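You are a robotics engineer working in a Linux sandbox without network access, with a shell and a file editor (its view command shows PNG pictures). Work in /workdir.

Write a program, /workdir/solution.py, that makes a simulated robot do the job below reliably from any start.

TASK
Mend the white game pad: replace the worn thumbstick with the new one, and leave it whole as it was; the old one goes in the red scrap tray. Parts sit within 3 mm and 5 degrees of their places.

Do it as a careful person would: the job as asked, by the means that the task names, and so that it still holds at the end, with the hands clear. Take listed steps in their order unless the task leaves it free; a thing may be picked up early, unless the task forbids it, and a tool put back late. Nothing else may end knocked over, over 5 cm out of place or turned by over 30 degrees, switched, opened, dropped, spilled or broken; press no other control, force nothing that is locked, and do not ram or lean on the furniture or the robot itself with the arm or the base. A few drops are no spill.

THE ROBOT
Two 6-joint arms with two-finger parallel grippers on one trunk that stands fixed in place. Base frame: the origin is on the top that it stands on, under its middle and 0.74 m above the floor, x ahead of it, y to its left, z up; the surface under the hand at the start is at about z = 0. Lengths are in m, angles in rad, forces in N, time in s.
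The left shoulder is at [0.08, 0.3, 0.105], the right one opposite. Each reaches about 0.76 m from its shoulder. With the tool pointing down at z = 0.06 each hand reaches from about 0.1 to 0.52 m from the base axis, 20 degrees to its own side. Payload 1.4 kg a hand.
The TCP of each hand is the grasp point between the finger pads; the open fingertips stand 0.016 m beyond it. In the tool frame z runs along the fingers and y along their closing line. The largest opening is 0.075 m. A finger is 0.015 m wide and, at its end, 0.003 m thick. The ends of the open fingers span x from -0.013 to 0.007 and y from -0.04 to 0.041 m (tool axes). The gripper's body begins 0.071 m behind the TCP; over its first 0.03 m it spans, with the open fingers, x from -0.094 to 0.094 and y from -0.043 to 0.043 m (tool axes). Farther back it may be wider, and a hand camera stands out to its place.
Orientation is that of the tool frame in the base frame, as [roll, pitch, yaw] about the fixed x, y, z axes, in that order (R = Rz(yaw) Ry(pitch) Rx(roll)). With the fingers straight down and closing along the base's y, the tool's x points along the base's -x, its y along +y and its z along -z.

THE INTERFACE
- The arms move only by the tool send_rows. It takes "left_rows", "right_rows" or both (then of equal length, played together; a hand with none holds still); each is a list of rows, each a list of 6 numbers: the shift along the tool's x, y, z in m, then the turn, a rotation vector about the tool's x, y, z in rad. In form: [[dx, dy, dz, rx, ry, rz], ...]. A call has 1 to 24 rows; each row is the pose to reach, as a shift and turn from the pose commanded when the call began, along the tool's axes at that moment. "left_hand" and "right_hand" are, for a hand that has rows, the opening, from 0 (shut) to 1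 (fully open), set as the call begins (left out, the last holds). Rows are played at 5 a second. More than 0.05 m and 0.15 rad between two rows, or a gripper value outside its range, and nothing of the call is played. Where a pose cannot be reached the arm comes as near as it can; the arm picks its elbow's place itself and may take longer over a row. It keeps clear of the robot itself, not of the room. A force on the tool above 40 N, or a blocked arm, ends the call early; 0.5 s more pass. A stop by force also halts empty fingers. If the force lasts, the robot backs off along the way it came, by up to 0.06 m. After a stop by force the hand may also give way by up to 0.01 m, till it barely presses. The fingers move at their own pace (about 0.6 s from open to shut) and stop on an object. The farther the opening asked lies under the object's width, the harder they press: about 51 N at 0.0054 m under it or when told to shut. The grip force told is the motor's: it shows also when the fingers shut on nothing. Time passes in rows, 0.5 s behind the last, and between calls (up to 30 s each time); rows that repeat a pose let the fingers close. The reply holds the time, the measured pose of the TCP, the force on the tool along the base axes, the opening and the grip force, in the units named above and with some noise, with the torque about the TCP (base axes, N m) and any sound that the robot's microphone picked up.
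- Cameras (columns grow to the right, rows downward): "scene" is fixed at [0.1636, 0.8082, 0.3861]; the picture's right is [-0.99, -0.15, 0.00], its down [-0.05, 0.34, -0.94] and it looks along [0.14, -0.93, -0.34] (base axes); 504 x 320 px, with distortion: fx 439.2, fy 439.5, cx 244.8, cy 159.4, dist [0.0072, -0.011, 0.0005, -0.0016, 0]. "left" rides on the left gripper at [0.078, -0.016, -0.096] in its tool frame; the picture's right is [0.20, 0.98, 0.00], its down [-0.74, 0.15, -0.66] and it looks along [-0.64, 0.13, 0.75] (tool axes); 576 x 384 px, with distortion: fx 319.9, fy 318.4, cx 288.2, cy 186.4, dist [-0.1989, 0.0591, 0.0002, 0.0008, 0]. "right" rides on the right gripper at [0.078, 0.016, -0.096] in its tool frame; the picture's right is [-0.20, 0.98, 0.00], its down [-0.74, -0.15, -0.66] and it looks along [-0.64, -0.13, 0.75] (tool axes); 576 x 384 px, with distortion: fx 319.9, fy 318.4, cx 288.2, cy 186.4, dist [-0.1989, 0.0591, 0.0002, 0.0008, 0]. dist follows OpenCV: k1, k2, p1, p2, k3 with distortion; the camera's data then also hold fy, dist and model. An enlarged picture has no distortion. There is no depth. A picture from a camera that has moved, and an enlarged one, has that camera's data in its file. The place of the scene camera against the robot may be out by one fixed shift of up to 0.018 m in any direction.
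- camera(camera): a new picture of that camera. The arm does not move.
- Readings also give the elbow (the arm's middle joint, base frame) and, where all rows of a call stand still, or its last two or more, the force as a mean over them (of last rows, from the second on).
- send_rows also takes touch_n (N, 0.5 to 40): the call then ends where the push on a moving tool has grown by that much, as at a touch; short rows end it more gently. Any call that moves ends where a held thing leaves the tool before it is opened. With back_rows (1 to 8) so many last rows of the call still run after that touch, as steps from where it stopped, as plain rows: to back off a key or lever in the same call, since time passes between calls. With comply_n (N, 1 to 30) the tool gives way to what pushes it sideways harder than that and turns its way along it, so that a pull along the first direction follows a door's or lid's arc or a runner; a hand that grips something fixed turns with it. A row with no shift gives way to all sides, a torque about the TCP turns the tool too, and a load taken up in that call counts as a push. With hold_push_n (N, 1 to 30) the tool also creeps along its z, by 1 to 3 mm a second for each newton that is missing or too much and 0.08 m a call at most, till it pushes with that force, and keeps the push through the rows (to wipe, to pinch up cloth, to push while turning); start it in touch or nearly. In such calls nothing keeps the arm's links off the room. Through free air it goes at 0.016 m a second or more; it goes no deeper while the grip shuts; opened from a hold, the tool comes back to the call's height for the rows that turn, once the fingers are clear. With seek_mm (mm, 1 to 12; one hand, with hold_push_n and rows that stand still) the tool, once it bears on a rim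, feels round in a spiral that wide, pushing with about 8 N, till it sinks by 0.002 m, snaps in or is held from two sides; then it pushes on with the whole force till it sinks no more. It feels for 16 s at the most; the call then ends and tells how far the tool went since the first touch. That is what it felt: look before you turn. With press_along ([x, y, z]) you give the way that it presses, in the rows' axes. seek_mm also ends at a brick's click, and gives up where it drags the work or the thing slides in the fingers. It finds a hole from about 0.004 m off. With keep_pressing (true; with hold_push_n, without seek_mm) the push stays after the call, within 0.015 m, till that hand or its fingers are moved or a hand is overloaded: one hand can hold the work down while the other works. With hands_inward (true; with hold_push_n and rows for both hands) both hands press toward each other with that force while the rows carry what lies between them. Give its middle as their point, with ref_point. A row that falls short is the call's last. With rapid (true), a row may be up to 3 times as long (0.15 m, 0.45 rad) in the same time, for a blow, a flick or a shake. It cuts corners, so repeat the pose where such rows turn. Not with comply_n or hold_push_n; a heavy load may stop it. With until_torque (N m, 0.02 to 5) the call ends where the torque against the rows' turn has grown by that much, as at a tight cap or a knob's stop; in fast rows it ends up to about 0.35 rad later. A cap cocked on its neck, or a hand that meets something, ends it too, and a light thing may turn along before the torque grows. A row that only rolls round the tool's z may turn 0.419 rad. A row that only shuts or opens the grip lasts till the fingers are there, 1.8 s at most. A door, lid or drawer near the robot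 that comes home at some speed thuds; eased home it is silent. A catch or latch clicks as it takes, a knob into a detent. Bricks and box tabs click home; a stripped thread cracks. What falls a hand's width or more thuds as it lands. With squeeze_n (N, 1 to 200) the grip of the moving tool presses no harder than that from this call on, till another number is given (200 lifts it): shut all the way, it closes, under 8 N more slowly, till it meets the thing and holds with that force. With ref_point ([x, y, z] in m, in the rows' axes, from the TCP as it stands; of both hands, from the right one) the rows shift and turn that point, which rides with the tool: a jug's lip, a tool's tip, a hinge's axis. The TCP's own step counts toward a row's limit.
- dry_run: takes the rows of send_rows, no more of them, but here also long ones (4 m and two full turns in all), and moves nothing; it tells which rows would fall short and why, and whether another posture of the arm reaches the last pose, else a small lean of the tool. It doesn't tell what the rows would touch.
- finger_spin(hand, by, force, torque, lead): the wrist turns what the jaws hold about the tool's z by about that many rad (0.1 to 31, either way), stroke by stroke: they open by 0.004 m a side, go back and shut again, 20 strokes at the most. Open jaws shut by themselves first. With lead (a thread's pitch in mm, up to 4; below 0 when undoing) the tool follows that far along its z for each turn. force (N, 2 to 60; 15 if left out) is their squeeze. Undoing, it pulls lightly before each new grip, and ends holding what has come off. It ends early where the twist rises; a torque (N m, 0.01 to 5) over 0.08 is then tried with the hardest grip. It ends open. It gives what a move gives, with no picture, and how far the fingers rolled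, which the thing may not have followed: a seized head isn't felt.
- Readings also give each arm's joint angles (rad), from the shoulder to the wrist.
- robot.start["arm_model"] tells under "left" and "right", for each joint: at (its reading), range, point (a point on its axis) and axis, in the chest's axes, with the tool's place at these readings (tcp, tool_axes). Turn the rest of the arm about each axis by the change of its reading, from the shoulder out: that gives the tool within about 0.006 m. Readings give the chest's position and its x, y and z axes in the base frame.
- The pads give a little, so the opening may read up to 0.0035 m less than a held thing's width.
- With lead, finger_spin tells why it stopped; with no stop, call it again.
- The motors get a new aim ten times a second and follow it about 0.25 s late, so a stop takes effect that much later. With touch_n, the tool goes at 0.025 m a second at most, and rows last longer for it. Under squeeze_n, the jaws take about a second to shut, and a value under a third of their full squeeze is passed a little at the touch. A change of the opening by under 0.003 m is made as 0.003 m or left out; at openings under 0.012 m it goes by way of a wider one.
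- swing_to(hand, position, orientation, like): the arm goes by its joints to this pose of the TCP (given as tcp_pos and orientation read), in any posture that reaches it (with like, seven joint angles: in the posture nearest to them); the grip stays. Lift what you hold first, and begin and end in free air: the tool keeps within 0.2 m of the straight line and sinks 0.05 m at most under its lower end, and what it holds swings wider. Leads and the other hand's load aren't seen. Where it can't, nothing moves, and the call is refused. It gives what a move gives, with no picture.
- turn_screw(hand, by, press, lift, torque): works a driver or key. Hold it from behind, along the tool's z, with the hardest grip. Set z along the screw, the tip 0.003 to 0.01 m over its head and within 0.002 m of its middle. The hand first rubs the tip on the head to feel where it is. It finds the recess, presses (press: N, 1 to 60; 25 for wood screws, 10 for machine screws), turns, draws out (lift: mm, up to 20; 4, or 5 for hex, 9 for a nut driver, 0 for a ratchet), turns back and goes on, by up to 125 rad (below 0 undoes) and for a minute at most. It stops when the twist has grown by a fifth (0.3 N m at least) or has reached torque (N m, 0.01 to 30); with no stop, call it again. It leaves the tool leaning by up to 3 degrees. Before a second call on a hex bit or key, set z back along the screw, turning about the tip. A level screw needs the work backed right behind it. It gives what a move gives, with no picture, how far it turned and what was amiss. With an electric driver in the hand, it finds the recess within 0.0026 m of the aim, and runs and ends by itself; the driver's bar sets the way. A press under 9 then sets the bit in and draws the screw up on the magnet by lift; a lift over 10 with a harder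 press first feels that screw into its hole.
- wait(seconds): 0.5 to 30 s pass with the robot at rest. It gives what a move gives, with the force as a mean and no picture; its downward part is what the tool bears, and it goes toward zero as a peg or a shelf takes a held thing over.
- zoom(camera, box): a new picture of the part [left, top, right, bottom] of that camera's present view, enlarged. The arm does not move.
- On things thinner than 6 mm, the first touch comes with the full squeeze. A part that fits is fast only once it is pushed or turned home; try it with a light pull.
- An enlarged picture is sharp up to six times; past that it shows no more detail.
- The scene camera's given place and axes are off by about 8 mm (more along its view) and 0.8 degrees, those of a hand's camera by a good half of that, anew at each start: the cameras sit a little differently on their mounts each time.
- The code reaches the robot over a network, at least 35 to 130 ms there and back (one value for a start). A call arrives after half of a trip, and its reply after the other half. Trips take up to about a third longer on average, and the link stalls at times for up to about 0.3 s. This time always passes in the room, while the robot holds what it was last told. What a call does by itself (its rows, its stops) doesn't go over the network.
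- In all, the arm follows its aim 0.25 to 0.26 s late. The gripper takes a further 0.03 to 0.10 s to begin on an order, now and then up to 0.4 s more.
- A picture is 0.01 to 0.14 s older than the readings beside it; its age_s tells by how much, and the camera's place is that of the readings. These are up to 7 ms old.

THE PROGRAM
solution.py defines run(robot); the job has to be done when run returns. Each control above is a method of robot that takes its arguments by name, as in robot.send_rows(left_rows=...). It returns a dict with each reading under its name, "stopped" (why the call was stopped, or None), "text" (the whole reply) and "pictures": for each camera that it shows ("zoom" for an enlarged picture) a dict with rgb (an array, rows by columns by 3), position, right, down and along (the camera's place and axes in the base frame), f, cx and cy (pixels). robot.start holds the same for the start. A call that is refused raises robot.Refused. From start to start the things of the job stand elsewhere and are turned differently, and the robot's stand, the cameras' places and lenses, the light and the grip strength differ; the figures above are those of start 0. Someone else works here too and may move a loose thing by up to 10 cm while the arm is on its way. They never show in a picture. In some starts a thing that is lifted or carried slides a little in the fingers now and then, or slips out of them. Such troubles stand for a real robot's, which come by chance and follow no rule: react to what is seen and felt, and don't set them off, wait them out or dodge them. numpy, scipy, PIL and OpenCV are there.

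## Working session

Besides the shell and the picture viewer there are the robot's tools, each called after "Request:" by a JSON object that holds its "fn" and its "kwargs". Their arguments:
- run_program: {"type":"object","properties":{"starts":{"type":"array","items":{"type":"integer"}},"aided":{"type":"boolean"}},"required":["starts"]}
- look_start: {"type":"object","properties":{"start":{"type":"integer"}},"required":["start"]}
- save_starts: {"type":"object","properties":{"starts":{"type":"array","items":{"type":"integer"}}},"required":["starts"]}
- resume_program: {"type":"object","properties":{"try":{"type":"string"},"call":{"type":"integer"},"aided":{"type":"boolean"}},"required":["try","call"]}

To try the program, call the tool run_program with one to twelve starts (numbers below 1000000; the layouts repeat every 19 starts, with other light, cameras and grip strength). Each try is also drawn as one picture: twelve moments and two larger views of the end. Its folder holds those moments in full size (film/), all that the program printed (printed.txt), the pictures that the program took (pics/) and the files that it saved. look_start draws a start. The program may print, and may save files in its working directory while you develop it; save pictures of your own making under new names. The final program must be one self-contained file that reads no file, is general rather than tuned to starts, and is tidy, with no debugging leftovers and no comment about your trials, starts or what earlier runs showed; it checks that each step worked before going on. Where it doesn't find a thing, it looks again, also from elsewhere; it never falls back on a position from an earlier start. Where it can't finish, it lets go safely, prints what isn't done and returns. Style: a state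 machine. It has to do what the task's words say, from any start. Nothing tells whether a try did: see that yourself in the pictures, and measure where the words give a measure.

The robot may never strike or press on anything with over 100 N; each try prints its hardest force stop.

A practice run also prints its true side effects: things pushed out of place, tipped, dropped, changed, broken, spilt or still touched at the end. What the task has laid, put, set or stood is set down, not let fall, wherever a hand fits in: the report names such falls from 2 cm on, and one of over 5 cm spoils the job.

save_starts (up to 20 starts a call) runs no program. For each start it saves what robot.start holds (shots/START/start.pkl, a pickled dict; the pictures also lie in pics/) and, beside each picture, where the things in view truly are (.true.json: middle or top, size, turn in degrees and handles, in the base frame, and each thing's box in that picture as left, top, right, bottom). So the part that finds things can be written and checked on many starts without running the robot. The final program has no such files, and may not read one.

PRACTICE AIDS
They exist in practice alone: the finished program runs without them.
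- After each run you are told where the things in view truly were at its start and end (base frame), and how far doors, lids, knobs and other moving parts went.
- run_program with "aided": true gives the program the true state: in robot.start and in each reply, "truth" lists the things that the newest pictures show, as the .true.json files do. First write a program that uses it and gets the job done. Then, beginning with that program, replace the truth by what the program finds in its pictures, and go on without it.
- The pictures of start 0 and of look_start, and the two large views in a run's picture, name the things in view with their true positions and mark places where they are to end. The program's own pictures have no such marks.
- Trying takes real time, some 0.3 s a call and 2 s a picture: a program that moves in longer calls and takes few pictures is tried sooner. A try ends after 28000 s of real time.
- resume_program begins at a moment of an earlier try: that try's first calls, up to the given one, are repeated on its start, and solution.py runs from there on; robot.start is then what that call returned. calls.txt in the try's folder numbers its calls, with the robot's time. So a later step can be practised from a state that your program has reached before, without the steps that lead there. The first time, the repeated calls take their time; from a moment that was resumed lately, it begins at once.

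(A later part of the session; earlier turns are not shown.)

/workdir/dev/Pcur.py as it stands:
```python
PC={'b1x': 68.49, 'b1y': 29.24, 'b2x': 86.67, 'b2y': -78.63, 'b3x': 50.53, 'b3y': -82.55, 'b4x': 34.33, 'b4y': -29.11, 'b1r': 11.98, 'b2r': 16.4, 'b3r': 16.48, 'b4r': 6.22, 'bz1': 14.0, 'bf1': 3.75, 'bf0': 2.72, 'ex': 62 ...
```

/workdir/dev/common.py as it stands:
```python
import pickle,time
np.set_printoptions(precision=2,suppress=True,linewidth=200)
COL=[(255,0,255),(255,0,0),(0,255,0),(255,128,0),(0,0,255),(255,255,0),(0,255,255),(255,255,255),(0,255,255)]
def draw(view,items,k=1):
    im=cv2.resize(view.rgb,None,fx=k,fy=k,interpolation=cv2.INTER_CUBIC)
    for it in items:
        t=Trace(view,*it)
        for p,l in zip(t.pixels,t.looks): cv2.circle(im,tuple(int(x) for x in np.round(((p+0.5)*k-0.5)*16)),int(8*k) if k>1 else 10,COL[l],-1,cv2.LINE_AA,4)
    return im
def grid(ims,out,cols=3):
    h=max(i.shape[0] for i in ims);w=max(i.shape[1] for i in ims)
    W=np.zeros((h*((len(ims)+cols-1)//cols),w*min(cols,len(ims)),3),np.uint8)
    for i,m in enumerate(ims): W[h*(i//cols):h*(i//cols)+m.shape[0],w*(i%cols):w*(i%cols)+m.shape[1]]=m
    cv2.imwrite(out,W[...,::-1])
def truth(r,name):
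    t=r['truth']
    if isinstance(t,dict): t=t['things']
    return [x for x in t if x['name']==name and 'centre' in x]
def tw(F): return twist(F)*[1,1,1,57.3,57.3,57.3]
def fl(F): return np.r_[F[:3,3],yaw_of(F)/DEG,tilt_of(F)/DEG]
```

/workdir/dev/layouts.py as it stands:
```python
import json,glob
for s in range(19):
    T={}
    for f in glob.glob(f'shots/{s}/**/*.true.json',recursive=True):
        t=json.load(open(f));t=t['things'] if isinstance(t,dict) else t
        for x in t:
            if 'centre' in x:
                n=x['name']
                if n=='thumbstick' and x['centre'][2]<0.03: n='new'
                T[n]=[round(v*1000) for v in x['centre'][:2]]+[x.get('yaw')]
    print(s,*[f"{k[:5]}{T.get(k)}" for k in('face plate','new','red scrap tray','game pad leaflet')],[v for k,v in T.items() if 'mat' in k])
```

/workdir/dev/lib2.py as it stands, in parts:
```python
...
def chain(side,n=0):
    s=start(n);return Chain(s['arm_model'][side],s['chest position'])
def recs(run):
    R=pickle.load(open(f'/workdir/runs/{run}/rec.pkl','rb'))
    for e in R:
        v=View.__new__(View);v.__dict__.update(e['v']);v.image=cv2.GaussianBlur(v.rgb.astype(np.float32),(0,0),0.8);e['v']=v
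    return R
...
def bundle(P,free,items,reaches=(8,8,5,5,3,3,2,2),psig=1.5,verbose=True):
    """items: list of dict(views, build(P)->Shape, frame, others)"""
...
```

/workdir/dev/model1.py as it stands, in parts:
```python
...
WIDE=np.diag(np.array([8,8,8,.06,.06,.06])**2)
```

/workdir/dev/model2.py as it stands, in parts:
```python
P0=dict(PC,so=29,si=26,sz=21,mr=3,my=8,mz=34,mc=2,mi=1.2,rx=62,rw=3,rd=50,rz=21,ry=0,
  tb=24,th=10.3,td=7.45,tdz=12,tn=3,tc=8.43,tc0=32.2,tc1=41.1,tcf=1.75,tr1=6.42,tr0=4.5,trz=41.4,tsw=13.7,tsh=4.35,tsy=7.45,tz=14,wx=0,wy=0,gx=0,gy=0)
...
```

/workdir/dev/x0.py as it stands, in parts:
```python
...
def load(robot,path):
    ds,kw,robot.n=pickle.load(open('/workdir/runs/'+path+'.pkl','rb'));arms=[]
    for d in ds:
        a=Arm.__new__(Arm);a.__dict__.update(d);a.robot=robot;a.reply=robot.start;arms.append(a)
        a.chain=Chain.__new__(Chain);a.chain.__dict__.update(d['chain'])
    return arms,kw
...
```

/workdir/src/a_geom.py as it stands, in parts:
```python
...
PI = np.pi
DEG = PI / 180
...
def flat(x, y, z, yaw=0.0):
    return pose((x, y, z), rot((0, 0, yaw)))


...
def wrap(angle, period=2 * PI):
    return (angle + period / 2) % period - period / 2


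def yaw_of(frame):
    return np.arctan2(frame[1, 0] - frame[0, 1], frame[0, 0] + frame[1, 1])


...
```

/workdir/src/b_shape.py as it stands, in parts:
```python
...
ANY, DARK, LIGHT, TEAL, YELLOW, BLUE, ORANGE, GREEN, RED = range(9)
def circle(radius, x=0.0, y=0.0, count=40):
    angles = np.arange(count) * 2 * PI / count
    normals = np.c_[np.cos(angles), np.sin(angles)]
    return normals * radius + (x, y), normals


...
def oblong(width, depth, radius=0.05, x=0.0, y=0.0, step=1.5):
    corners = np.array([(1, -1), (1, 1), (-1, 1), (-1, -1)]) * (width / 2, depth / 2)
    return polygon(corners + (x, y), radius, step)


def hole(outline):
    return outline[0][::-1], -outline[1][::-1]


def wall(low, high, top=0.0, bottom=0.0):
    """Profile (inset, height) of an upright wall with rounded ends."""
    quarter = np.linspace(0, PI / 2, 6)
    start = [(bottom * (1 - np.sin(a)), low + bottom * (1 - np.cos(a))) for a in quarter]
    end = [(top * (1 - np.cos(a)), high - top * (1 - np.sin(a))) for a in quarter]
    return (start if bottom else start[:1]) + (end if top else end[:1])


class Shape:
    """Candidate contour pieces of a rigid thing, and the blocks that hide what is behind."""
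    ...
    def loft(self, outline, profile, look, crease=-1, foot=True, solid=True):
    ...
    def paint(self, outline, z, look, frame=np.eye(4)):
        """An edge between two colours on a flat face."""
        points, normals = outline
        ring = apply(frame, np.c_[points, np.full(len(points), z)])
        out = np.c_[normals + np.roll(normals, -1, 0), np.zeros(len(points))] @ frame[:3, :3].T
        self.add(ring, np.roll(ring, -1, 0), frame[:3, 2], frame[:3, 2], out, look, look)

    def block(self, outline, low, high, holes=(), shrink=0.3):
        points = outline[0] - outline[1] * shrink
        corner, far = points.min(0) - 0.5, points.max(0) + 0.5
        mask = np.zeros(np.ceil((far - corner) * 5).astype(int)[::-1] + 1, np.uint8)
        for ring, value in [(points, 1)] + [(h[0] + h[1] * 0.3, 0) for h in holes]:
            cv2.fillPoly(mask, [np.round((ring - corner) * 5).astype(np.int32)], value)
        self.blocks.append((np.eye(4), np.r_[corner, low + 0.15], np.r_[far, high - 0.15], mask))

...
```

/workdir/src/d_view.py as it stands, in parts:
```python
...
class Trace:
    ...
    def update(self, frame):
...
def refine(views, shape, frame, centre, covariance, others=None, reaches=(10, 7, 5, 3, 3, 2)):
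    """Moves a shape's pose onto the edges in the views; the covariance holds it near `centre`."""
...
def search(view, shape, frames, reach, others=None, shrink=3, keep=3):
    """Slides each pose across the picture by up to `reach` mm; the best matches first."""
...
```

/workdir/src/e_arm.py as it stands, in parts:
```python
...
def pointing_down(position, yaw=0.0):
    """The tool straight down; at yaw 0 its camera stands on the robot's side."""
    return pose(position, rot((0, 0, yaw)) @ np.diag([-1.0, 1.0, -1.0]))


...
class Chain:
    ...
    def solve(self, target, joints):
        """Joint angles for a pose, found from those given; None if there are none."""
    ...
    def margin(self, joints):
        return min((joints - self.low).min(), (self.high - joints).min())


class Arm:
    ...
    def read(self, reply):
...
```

```bash
cd /workdir
python3 dev/layouts.py | cut -c1-200; cat > dev/t18.py <<'EOF'
exec(open('dev/lib2.py').read())
import json
C=chain('left');CR=chain('right');print(C.axes,CR.axes,C.low,C.high,sep='\n')
for n in range(19):
    t=json.load(open(f'shots/{n}/pics/000_scene.true.json'))['things']+json.load(open(f'shots/{n}/pics/000_left.true.json'))['things']
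    p=[x for x in t if x['name']=='face plate']
    if not p: print(n,'none');continue
    p=p[0];F=flat(p['centre'][0]*1000,p['centre'][1]*1000,0,p['yaw']*DEG);out=[]
    C=chain('left',n)
    for yaw in (0,PI):
        best=None
        for z in range(20,140,5):
            T=F@pointing_down((0,0,z),yaw);seed=C.rest.copy();seed[0]=np.arctan2(300-T[1,3],T[0,3]-60);seed[5]=-wrap(yaw_of(F)+yaw+seed[0])
            l=C.solve(T,seed)
            if l is None: seed[5]*=-1;l=C.solve(T,seed)
            if l is not None and C.margin(l)>0.04: best=(z,int(l[5]/DEG))
        out.append(best)
    print(n,np.round(F[:2,3]),p['yaw'],'r',int(np.hypot(F[0,3]-60,F[1,3]-300)),out)
EOF
python3 dev/t18.py
```

```text
0 face [285, 233, -82.0] new[225, -45, -90.0] red s[305, -140, -90.0] game [589, 149, -93.0] [[305, 115, -90.0]]
1 face [333, 162, -68.0] new[275, -145, -90.0] red s[355, -240, -90.0] game None []
2 face [376, 172, -81.0] new[225, -95, -90.0] red s[305, -190, -90.0] game [619, -33, -83.0] [[305, 65, -90.0]]
3 face [323, 103, -103.0] new[275, -145, -90.0] red s[355, -240, -90.0] game None []
4 face [419, 150, -43.0] new[275, -145, -90.0] red s[355, -240, -90.0] game None []
5 face [410, 72, -92.0] new[275, -45, -90.0] red s[355, -140, -90.0] game [683, 144, -87.0] [[355, 115, -90.0]]
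6 face [279, 152, -94.0] new[225, -95, -90.0] red s[305, -190, -90.0] game [592, 118, -93.0] [[305, 65, -90.0]]
7 face [327, 203, -42.0] new[225, -95, -90.0] red s[305, -190, -90.0] game [606, 52, -95.0] [[305, 65, -90.0]]
8 face [335, 145, -109.0] new[275, -145, -90.0] red s[355, -240, -90.0] game None []
9 face [427, 188, -75.0] new[275, -45, -90.0] red s[355, -140, -90.0] game [668, 87, -91.0] [[355, 115, -90.0]]
10 face [358, 168, -136.0] new[275, -95, -90.0] red s[355, -190, -90.0] game None [[355, 65, -90.0]]
11 face [448, 80, -94.0] new[334, -24, -94.0] red s[355, -140, -90.0] game [665, 93, -79.0] [[355, 115, -90.0], [340, 250, -90.0]]
12 face [390, 60, -74.0] new[225, -45, -90.0] red s[305, -140, -90.0] game [631, 18, -77.0] [[305, 115, -90.0]]
13 face [378, 182, -93.0] new[225, -95, -90.0] red s[305, -190, -90.0] game [615, 127, -97.0] [[305, 65, -90.0]]
14 face [362, 168, -110.0] new[337, -82, 136.0] red s[355, -190, -90.0] game None [[355, 65, -90.0]]
15 face [377, 114, -76.0] new[225, -45, -90.0] red s[305, -140, -90.0] game [618, 59, -77.0] [[305, 115, -90.0]]
16 face [316, 187, -118.0] new[286, -74, -169.0] red s[305, -190, -90.0] game None [[305, 65, -90.0]]
17 face [325, 181, -119.0] new[225, -95, -90.0] red s[305, -190, -90.0] game None [[305, 65, -90.0]]
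18 face [428, 88, -109.0] new[275, -45, -90.0] red s[355, -140, -90.0] game None [[355, 115, -90.0]]
[[ 0.    0.   -1.  ]
 [ 0.01  1.    0.  ]
 [ 0.01  1.    0.  ]
 [ 0.01  1.    0.  ]
 [ 1.   -0.01  0.  ]
 [-0.    0.02  1.  ]]
[[ 0.    0.    1.  ]
 [-0.01  1.    0.  ]
 [-0.01  1.    0.  ]
 [-0.01  1.    0.  ]
 [-1.   -0.01  0.01]
 [-0.01  0.01 -1.  ]]
[-2.58 -1.54  0.03 -1.54  0.03 -2.06]
[3.02 2.06 3.05 1.54 3.11 2.06]
0 [285. 233.] -82.0 r 234 [(135, -56), None]
1 [333. 162.] -68.0 r 305 [(135, -36), None]
2 [376. 172.] -81.0 r 340 [(135, -53), None]
3 [323. 103.] -103.0 r 328 [(135, -59), None]
4 [419. 150.] -43.0 r 389 [(105, -18), None]
5 [410.  72.] -92.0 r 417 [(95, -54), None]
6 [279. 152.] -94.0 r 264 [(135, -52), None]
7 [327. 203.] -42.0 r 284 [(135, -19), None]
8 [335. 145.] -109.0 r 315 [(135, -71), None]
9 [427. 188.] -75.0 r 383 [(120, -52), None]
10 [358. 168.] -136.0 r 325 [None, (135, 61)]
11 [448.  80.] -94.0 r 446 [(75, -59), None]
12 [390.  60.] -74.0 r 408 [(95, -34), None]
13 [378. 182.] -93.0 r 339 [(135, -65), None]
14 [362. 168.] -110.0 r 329 [(135, -78), None]
15 [377. 114.] -76.0 r 367 [(125, -41), None]
16 [316. 187.] -118.0 r 279 [None, (135, 77)]
17 [325. 181.] -119.0 r 290 [None, (135, 76)]
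18 [428.  88.] -109.0 r 424 [(105, -73), None]
```

```bash
cd /workdir && python3 -c "
import pickle
for run in ('018_start2','020_start2','022_start2','023_start2','024_start2','025_start2'):
    r=pickle.load(open(f'runs/{run}/rec.pkl','rb'))
    print(run,[(i,e['tag']) for i,e in enumerate(r) if e['tag']])"
cat > dev/t19.py <<'EOF'
exec(open('dev/lib2.py').read())
ims=[]
for run,tags in (('020_start2',('cross','disc')),('022_start2',('disc','plate')),('023_start2',('plate',)),('024_start2',('cap',)),('025_start2',('cap',))):
    for e in recs(run):
        if e['tag'] in tags: ims.append(e['v'].rgb)
R=recs('026_start2');ims+=[R[20]['v'].rgb]
grid(ims[:6],'dev/m.png',3);print(len(ims))
EOF
python3 dev/t19.py
```

```text
018_start2 [(9, 'right'), (10, 'pull'), (11, 'up'), (12, 'up'), (13, 'up')]
020_start2 [(0, 'cross'), (3, 'right'), (4, 'pull'), (5, 'up'), (6, 'disc'), (10, 'plate4'), (11, 'plate10'), (12, 'plate20'), (13, 'plate35'), (14, 'plate50'), (15, 'right')]
022_start2 [(3, 'right'), (4, 'left'), (5, 'pull'), (6, 'plate10'), (7, 'plate20'), (8, 'plate35'), (9, 'plate50'), (10, 'right')]
023_start2 [(0, 'plate'), (1, 'open'), (2, 'open'), (3, 'open'), (4, 'open'), (5, 'open'), (6, 'open'), (7, 'open'), (8, 'open'), (9, 'open'), (10, 'open'), (11, 'open'), (12, 'open'), (13, 'open'), (14, 'open'), (15, 'open')]
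024_start2 [(11, 'right'), (12, 'pull'), (13, 'up'), (14, 'up')]
025_start2 [(0, 'cap'), (6, 'right'), (7, 'pull'), (8, 'lift'), (9, 'lift')]
5
```

View /workdir/dev/m.png

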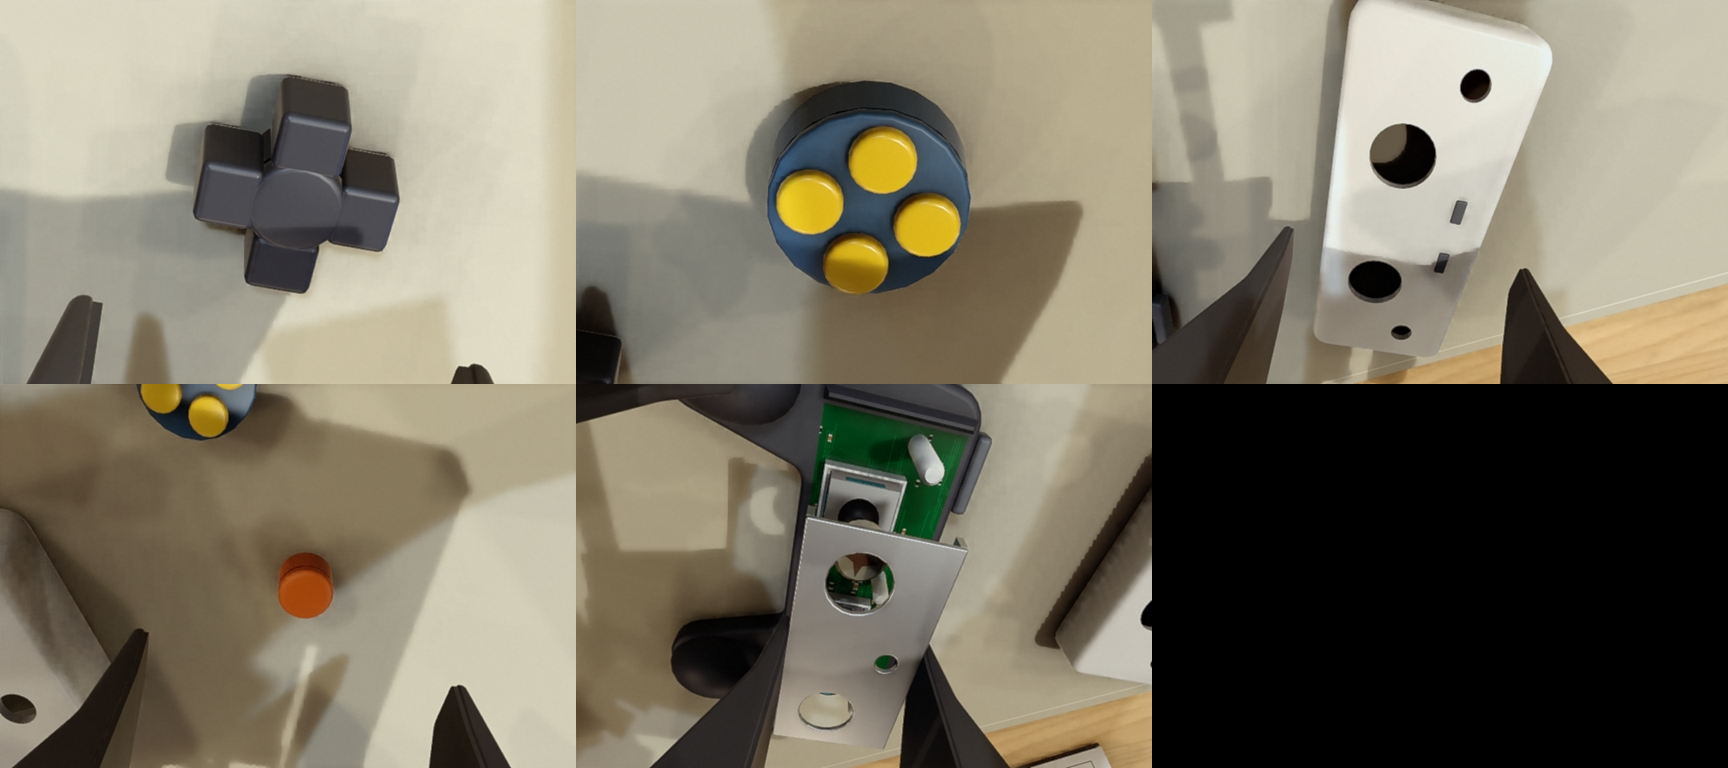

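```bash
cd /workdir && cat >> dev/model2.py <<'EOF'
P0.update(dict(so=29.13,si=26.99,sz=19.62,mr=3.10,my=8.05,mz=33,mc=2.2,mi=1.24,pr=3.62,px=51,py=9,pz=45.4,pc=1.9,pi=1.26,sy=-7,oz=14.3,ow=120,od=49,oy=0,th=10.5,td=7.4,tdz=11,tc=8.5,tc0=32,tc1=41,trz=41.3,tb=24.2,b1x=67.95,b1y=28.85,b2x=86.2,b2y=-80.3,b3x=49.6,b3y=-80.6,b4x=34.05,b4y=-28.95,uy=31.2,ux=44.0,
 fw=131.3,fd=57.3,fr=4.8,fh=26,ff=2.5,fs=10.65,fsy=-7.2,fp=4.5,fpx=51,fpy=9,ft=2,fbx=11,fby=15.7,fbw=9.2,fbd=4.3,fbz=26.3,km=3.6,kmy=8,khy=-7,kf=1.5,khx=26))
def m_plate(P):
    shape = Shape()
    outline = oblong(P['fw'], P['fd'], P['fr'], step=2.5);h=P['fh']
    shape.loft(outline, wall(0, h, P['ff']), ANY, solid=False)
    holes = [circle(P['fs'], k*26,P['fsy']) for k in(-1,1)]+[circle(P['fp'], k*P['fpx'],P['fpy'],24) for k in(-1,1)]
    for ring in holes: shape.loft(hole(ring), wall(h-P['ft'], h), LIGHT, crease=LIGHT, foot=False, solid=False)
    shape.block(outline, h-2, h, holes, shrink=2.8)
    shape.block(outline, 0, h-2, [oblong(127, 53, 4)], shrink=0.4)
    for k in (-1, 1): shape.paint(oblong(P['fbw'], P['fbd'], 0.3, k*P['fbx'], P['fby'], 1), P['fbz'], DARK)
    return shape
def m_bracket(P):
    s=Shape();o=oblong(P['kw'],P['kd'],0.05,0,P['ky'],2)
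    hs=[circle(P['kh'],k*P['khx'],P['khy']) for k in(-1,1)]+[circle(P['km'],0,P['kmy'],24)]
    s.loft(o,wall(P['kz']-P['kt'],P['kz']),ANY,crease=ANY,solid=False,foot=False)
    for h in hs: s.loft(hole(h),wall(P['kz']-P['kt'],P['kz']),ANY,crease=ANY,foot=False,solid=False)
    s.block(o,P['kz']-P['kt'],P['kz'],hs)
    for k in(-1,1): s.block(oblong(P['kw'],1.5,0.05,0,P['ky']+k*(P['kd']/2-0.75)),P['kz0'],P['kz'])
    return s
EOF
cat > dev/t20.py <<'EOF'
exec(open('dev/lib2.py').read());exec(open('dev/model1.py').read());exec(open('dev/Pcur.py').read());exec(open('dev/model2.py').read())
e=recs('023_start2')[0];items=[dict(views=[e['v']],build=m_plate,frame=e['frame'])]
P=bundle(P0,'fs fsy fp fpx fpy fbx fby fw fd'.split(),items,reaches=(6,5,4,3,3,2,2),psig=0.5)
ims=[draw(e['v'],[(m_plate(P),items[0]['frame'])],1.5)]
R=recs('026_start2');items=[dict(views=[R[i]['v']],build=m_bracket,frame=R[i]['part']) for i in (8,14,20)]
v=R[26]['v'];g=flat(365,295,-19,-35*DEG);S=m_bracket(P)
f=max((refine([v],S,s,g,WIDE) for s in search(v,S,[g],12)),key=lambda f:f.score);print(f.score,fl(f.frame))
items.append(dict(views=[v],build=m_bracket,frame=f.frame))
P=bundle(P,'kw kd ky kh km kmy kt'.split(),items,reaches=(6,5,4,3,3,2,2),psig=0.5)
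ims.append(draw(v,[(m_bracket(P),items[-1]['frame'])],1.5))
grid(ims,'dev/m.png',2)
EOF
python3 dev/t20.py
```

```text
fs=10.58(0.05) fsy=-6.94(0.08) fp=4.42(0.05) fpx=50.94(0.12) fpy=9.10(0.10) fbx=10.98(0.14) fby=16.09(0.13) fw=131.42(0.30) fd=57.64(0.16) medres 0.1448432352716795
0.7132839030334142 [364.37 296.35 -20.48 -36.1    0.63]
kw=83.76(0.13) kd=43.38(0.16) ky=-2.88(0.04) kh=9.58(0.03) km=3.54(0.06) kmy=7.85(0.10) kt=0.02(0.07) medres 0.16913023049892909
```

View /workdir/dev/m.png

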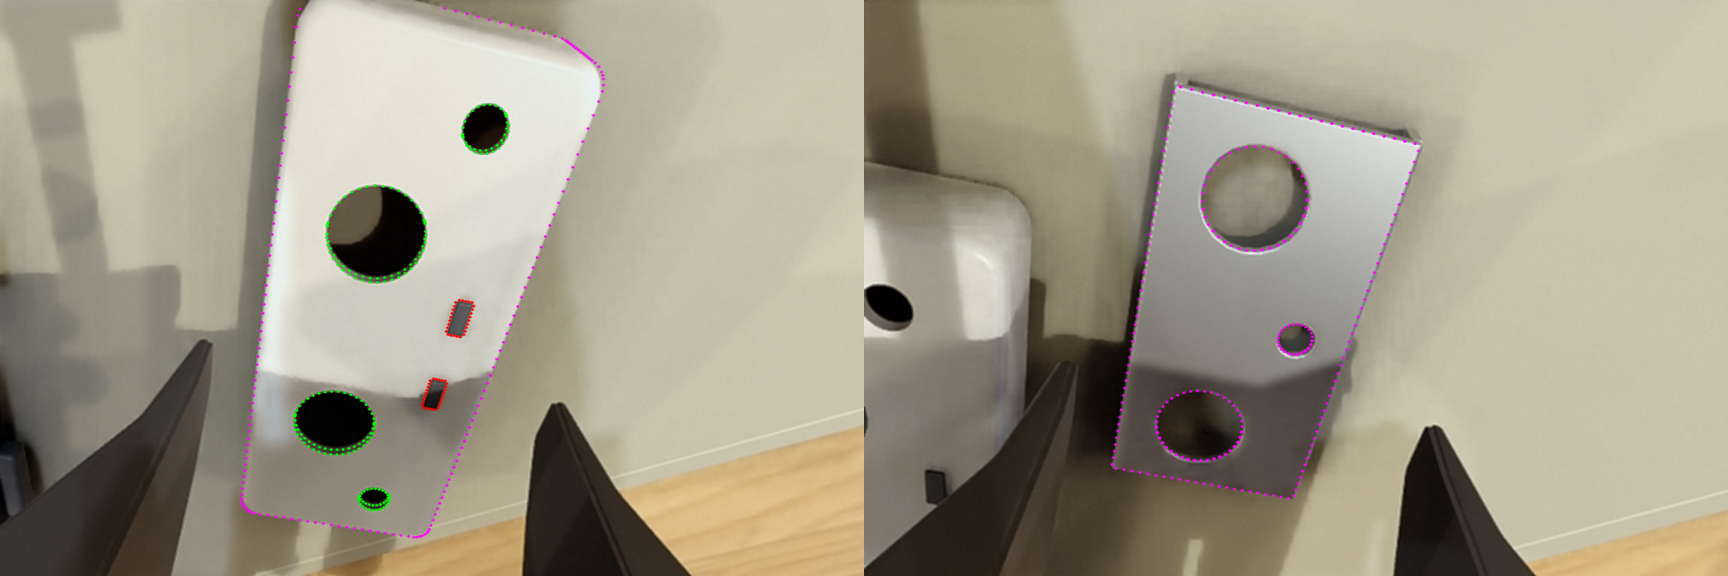

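```bash
cd /workdir && cat >> dev/model2.py <<'EOF'
P0.update(fs=10.6,fsy=-7,fp=4.42,fpx=51,fpy=9,fby=16.05,fw=131.5,fd=57.6,kw=84,kd=43.6,ky=-2.7,kh=10,km=3.9,kt=1.3,kft=1.5)
def m_bracket(P):
    s=Shape();o=oblong(P['kw'],P['kd'],0.05,0,P['ky'],2)
    hs=[circle(P['kh'],k*P['khx'],P['khy']) for k in(-1,1)]+[circle(P['km'],0,P['kmy'],24)]
    s.loft(o,wall(P['kz']-P['kt'],P['kz']),ANY,solid=False,foot=False)
    for h in hs: s.loft(hole(h),wall(P['kz']-P['kt'],P['kz']),ANY,foot=False,solid=False)
    s.block(o,P['kz']-P['kt'],P['kz'],hs)
    for k in(-1,1): s.block(oblong(P['kw']+.6,2.1,0.05,0,P['ky']+k*(P['kd']/2-0.75)),P['kz0'],P['kz']-1)
    return s
EOF
cat > dev/t20.py <<'EOF'
exec(open('dev/lib2.py').read());exec(open('dev/model1.py').read());exec(open('dev/Pcur.py').read());exec(open('dev/model2.py').read())
P=P0;ims=[]
R=recs('026_start2');items=[dict(views=[R[i]['v']],build=m_bracket,frame=R[i]['part']) for i in (1,8,14,20)]
v=R[26]['v'];g=flat(365,295,-19,-35*DEG);S=m_bracket(P)
f=max((refine([v],S,s,g,WIDE) for s in search(v,S,[g],12)),key=lambda f:f.score);print(f.score,fl(f.frame))
items.append(dict(views=[v],build=m_bracket,frame=f.frame))
P=bundle(P,'kw kd ky kh km kmy kt'.split(),items,reaches=(5,4,3,3,2,2),psig=0.5)
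for i in (0,3,4): ims.append(draw(items[i]['views'][0],[(m_bracket(P),items[i]['frame'])],3)[100:1100,400:1200])
grid(ims,'dev/m.png',3)
EOF
python3 dev/t20.py
```

```text
0.8051393671381559 [364.54 296.26 -20.37 -36.09   0.79]
kw=83.41(0.14) kd=43.31(0.15) ky=-2.90(0.05) kh=9.68(0.05) km=3.61(0.07) kmy=7.82(0.10) kt=0.40(0.16) medres 0.16806255319343466
```

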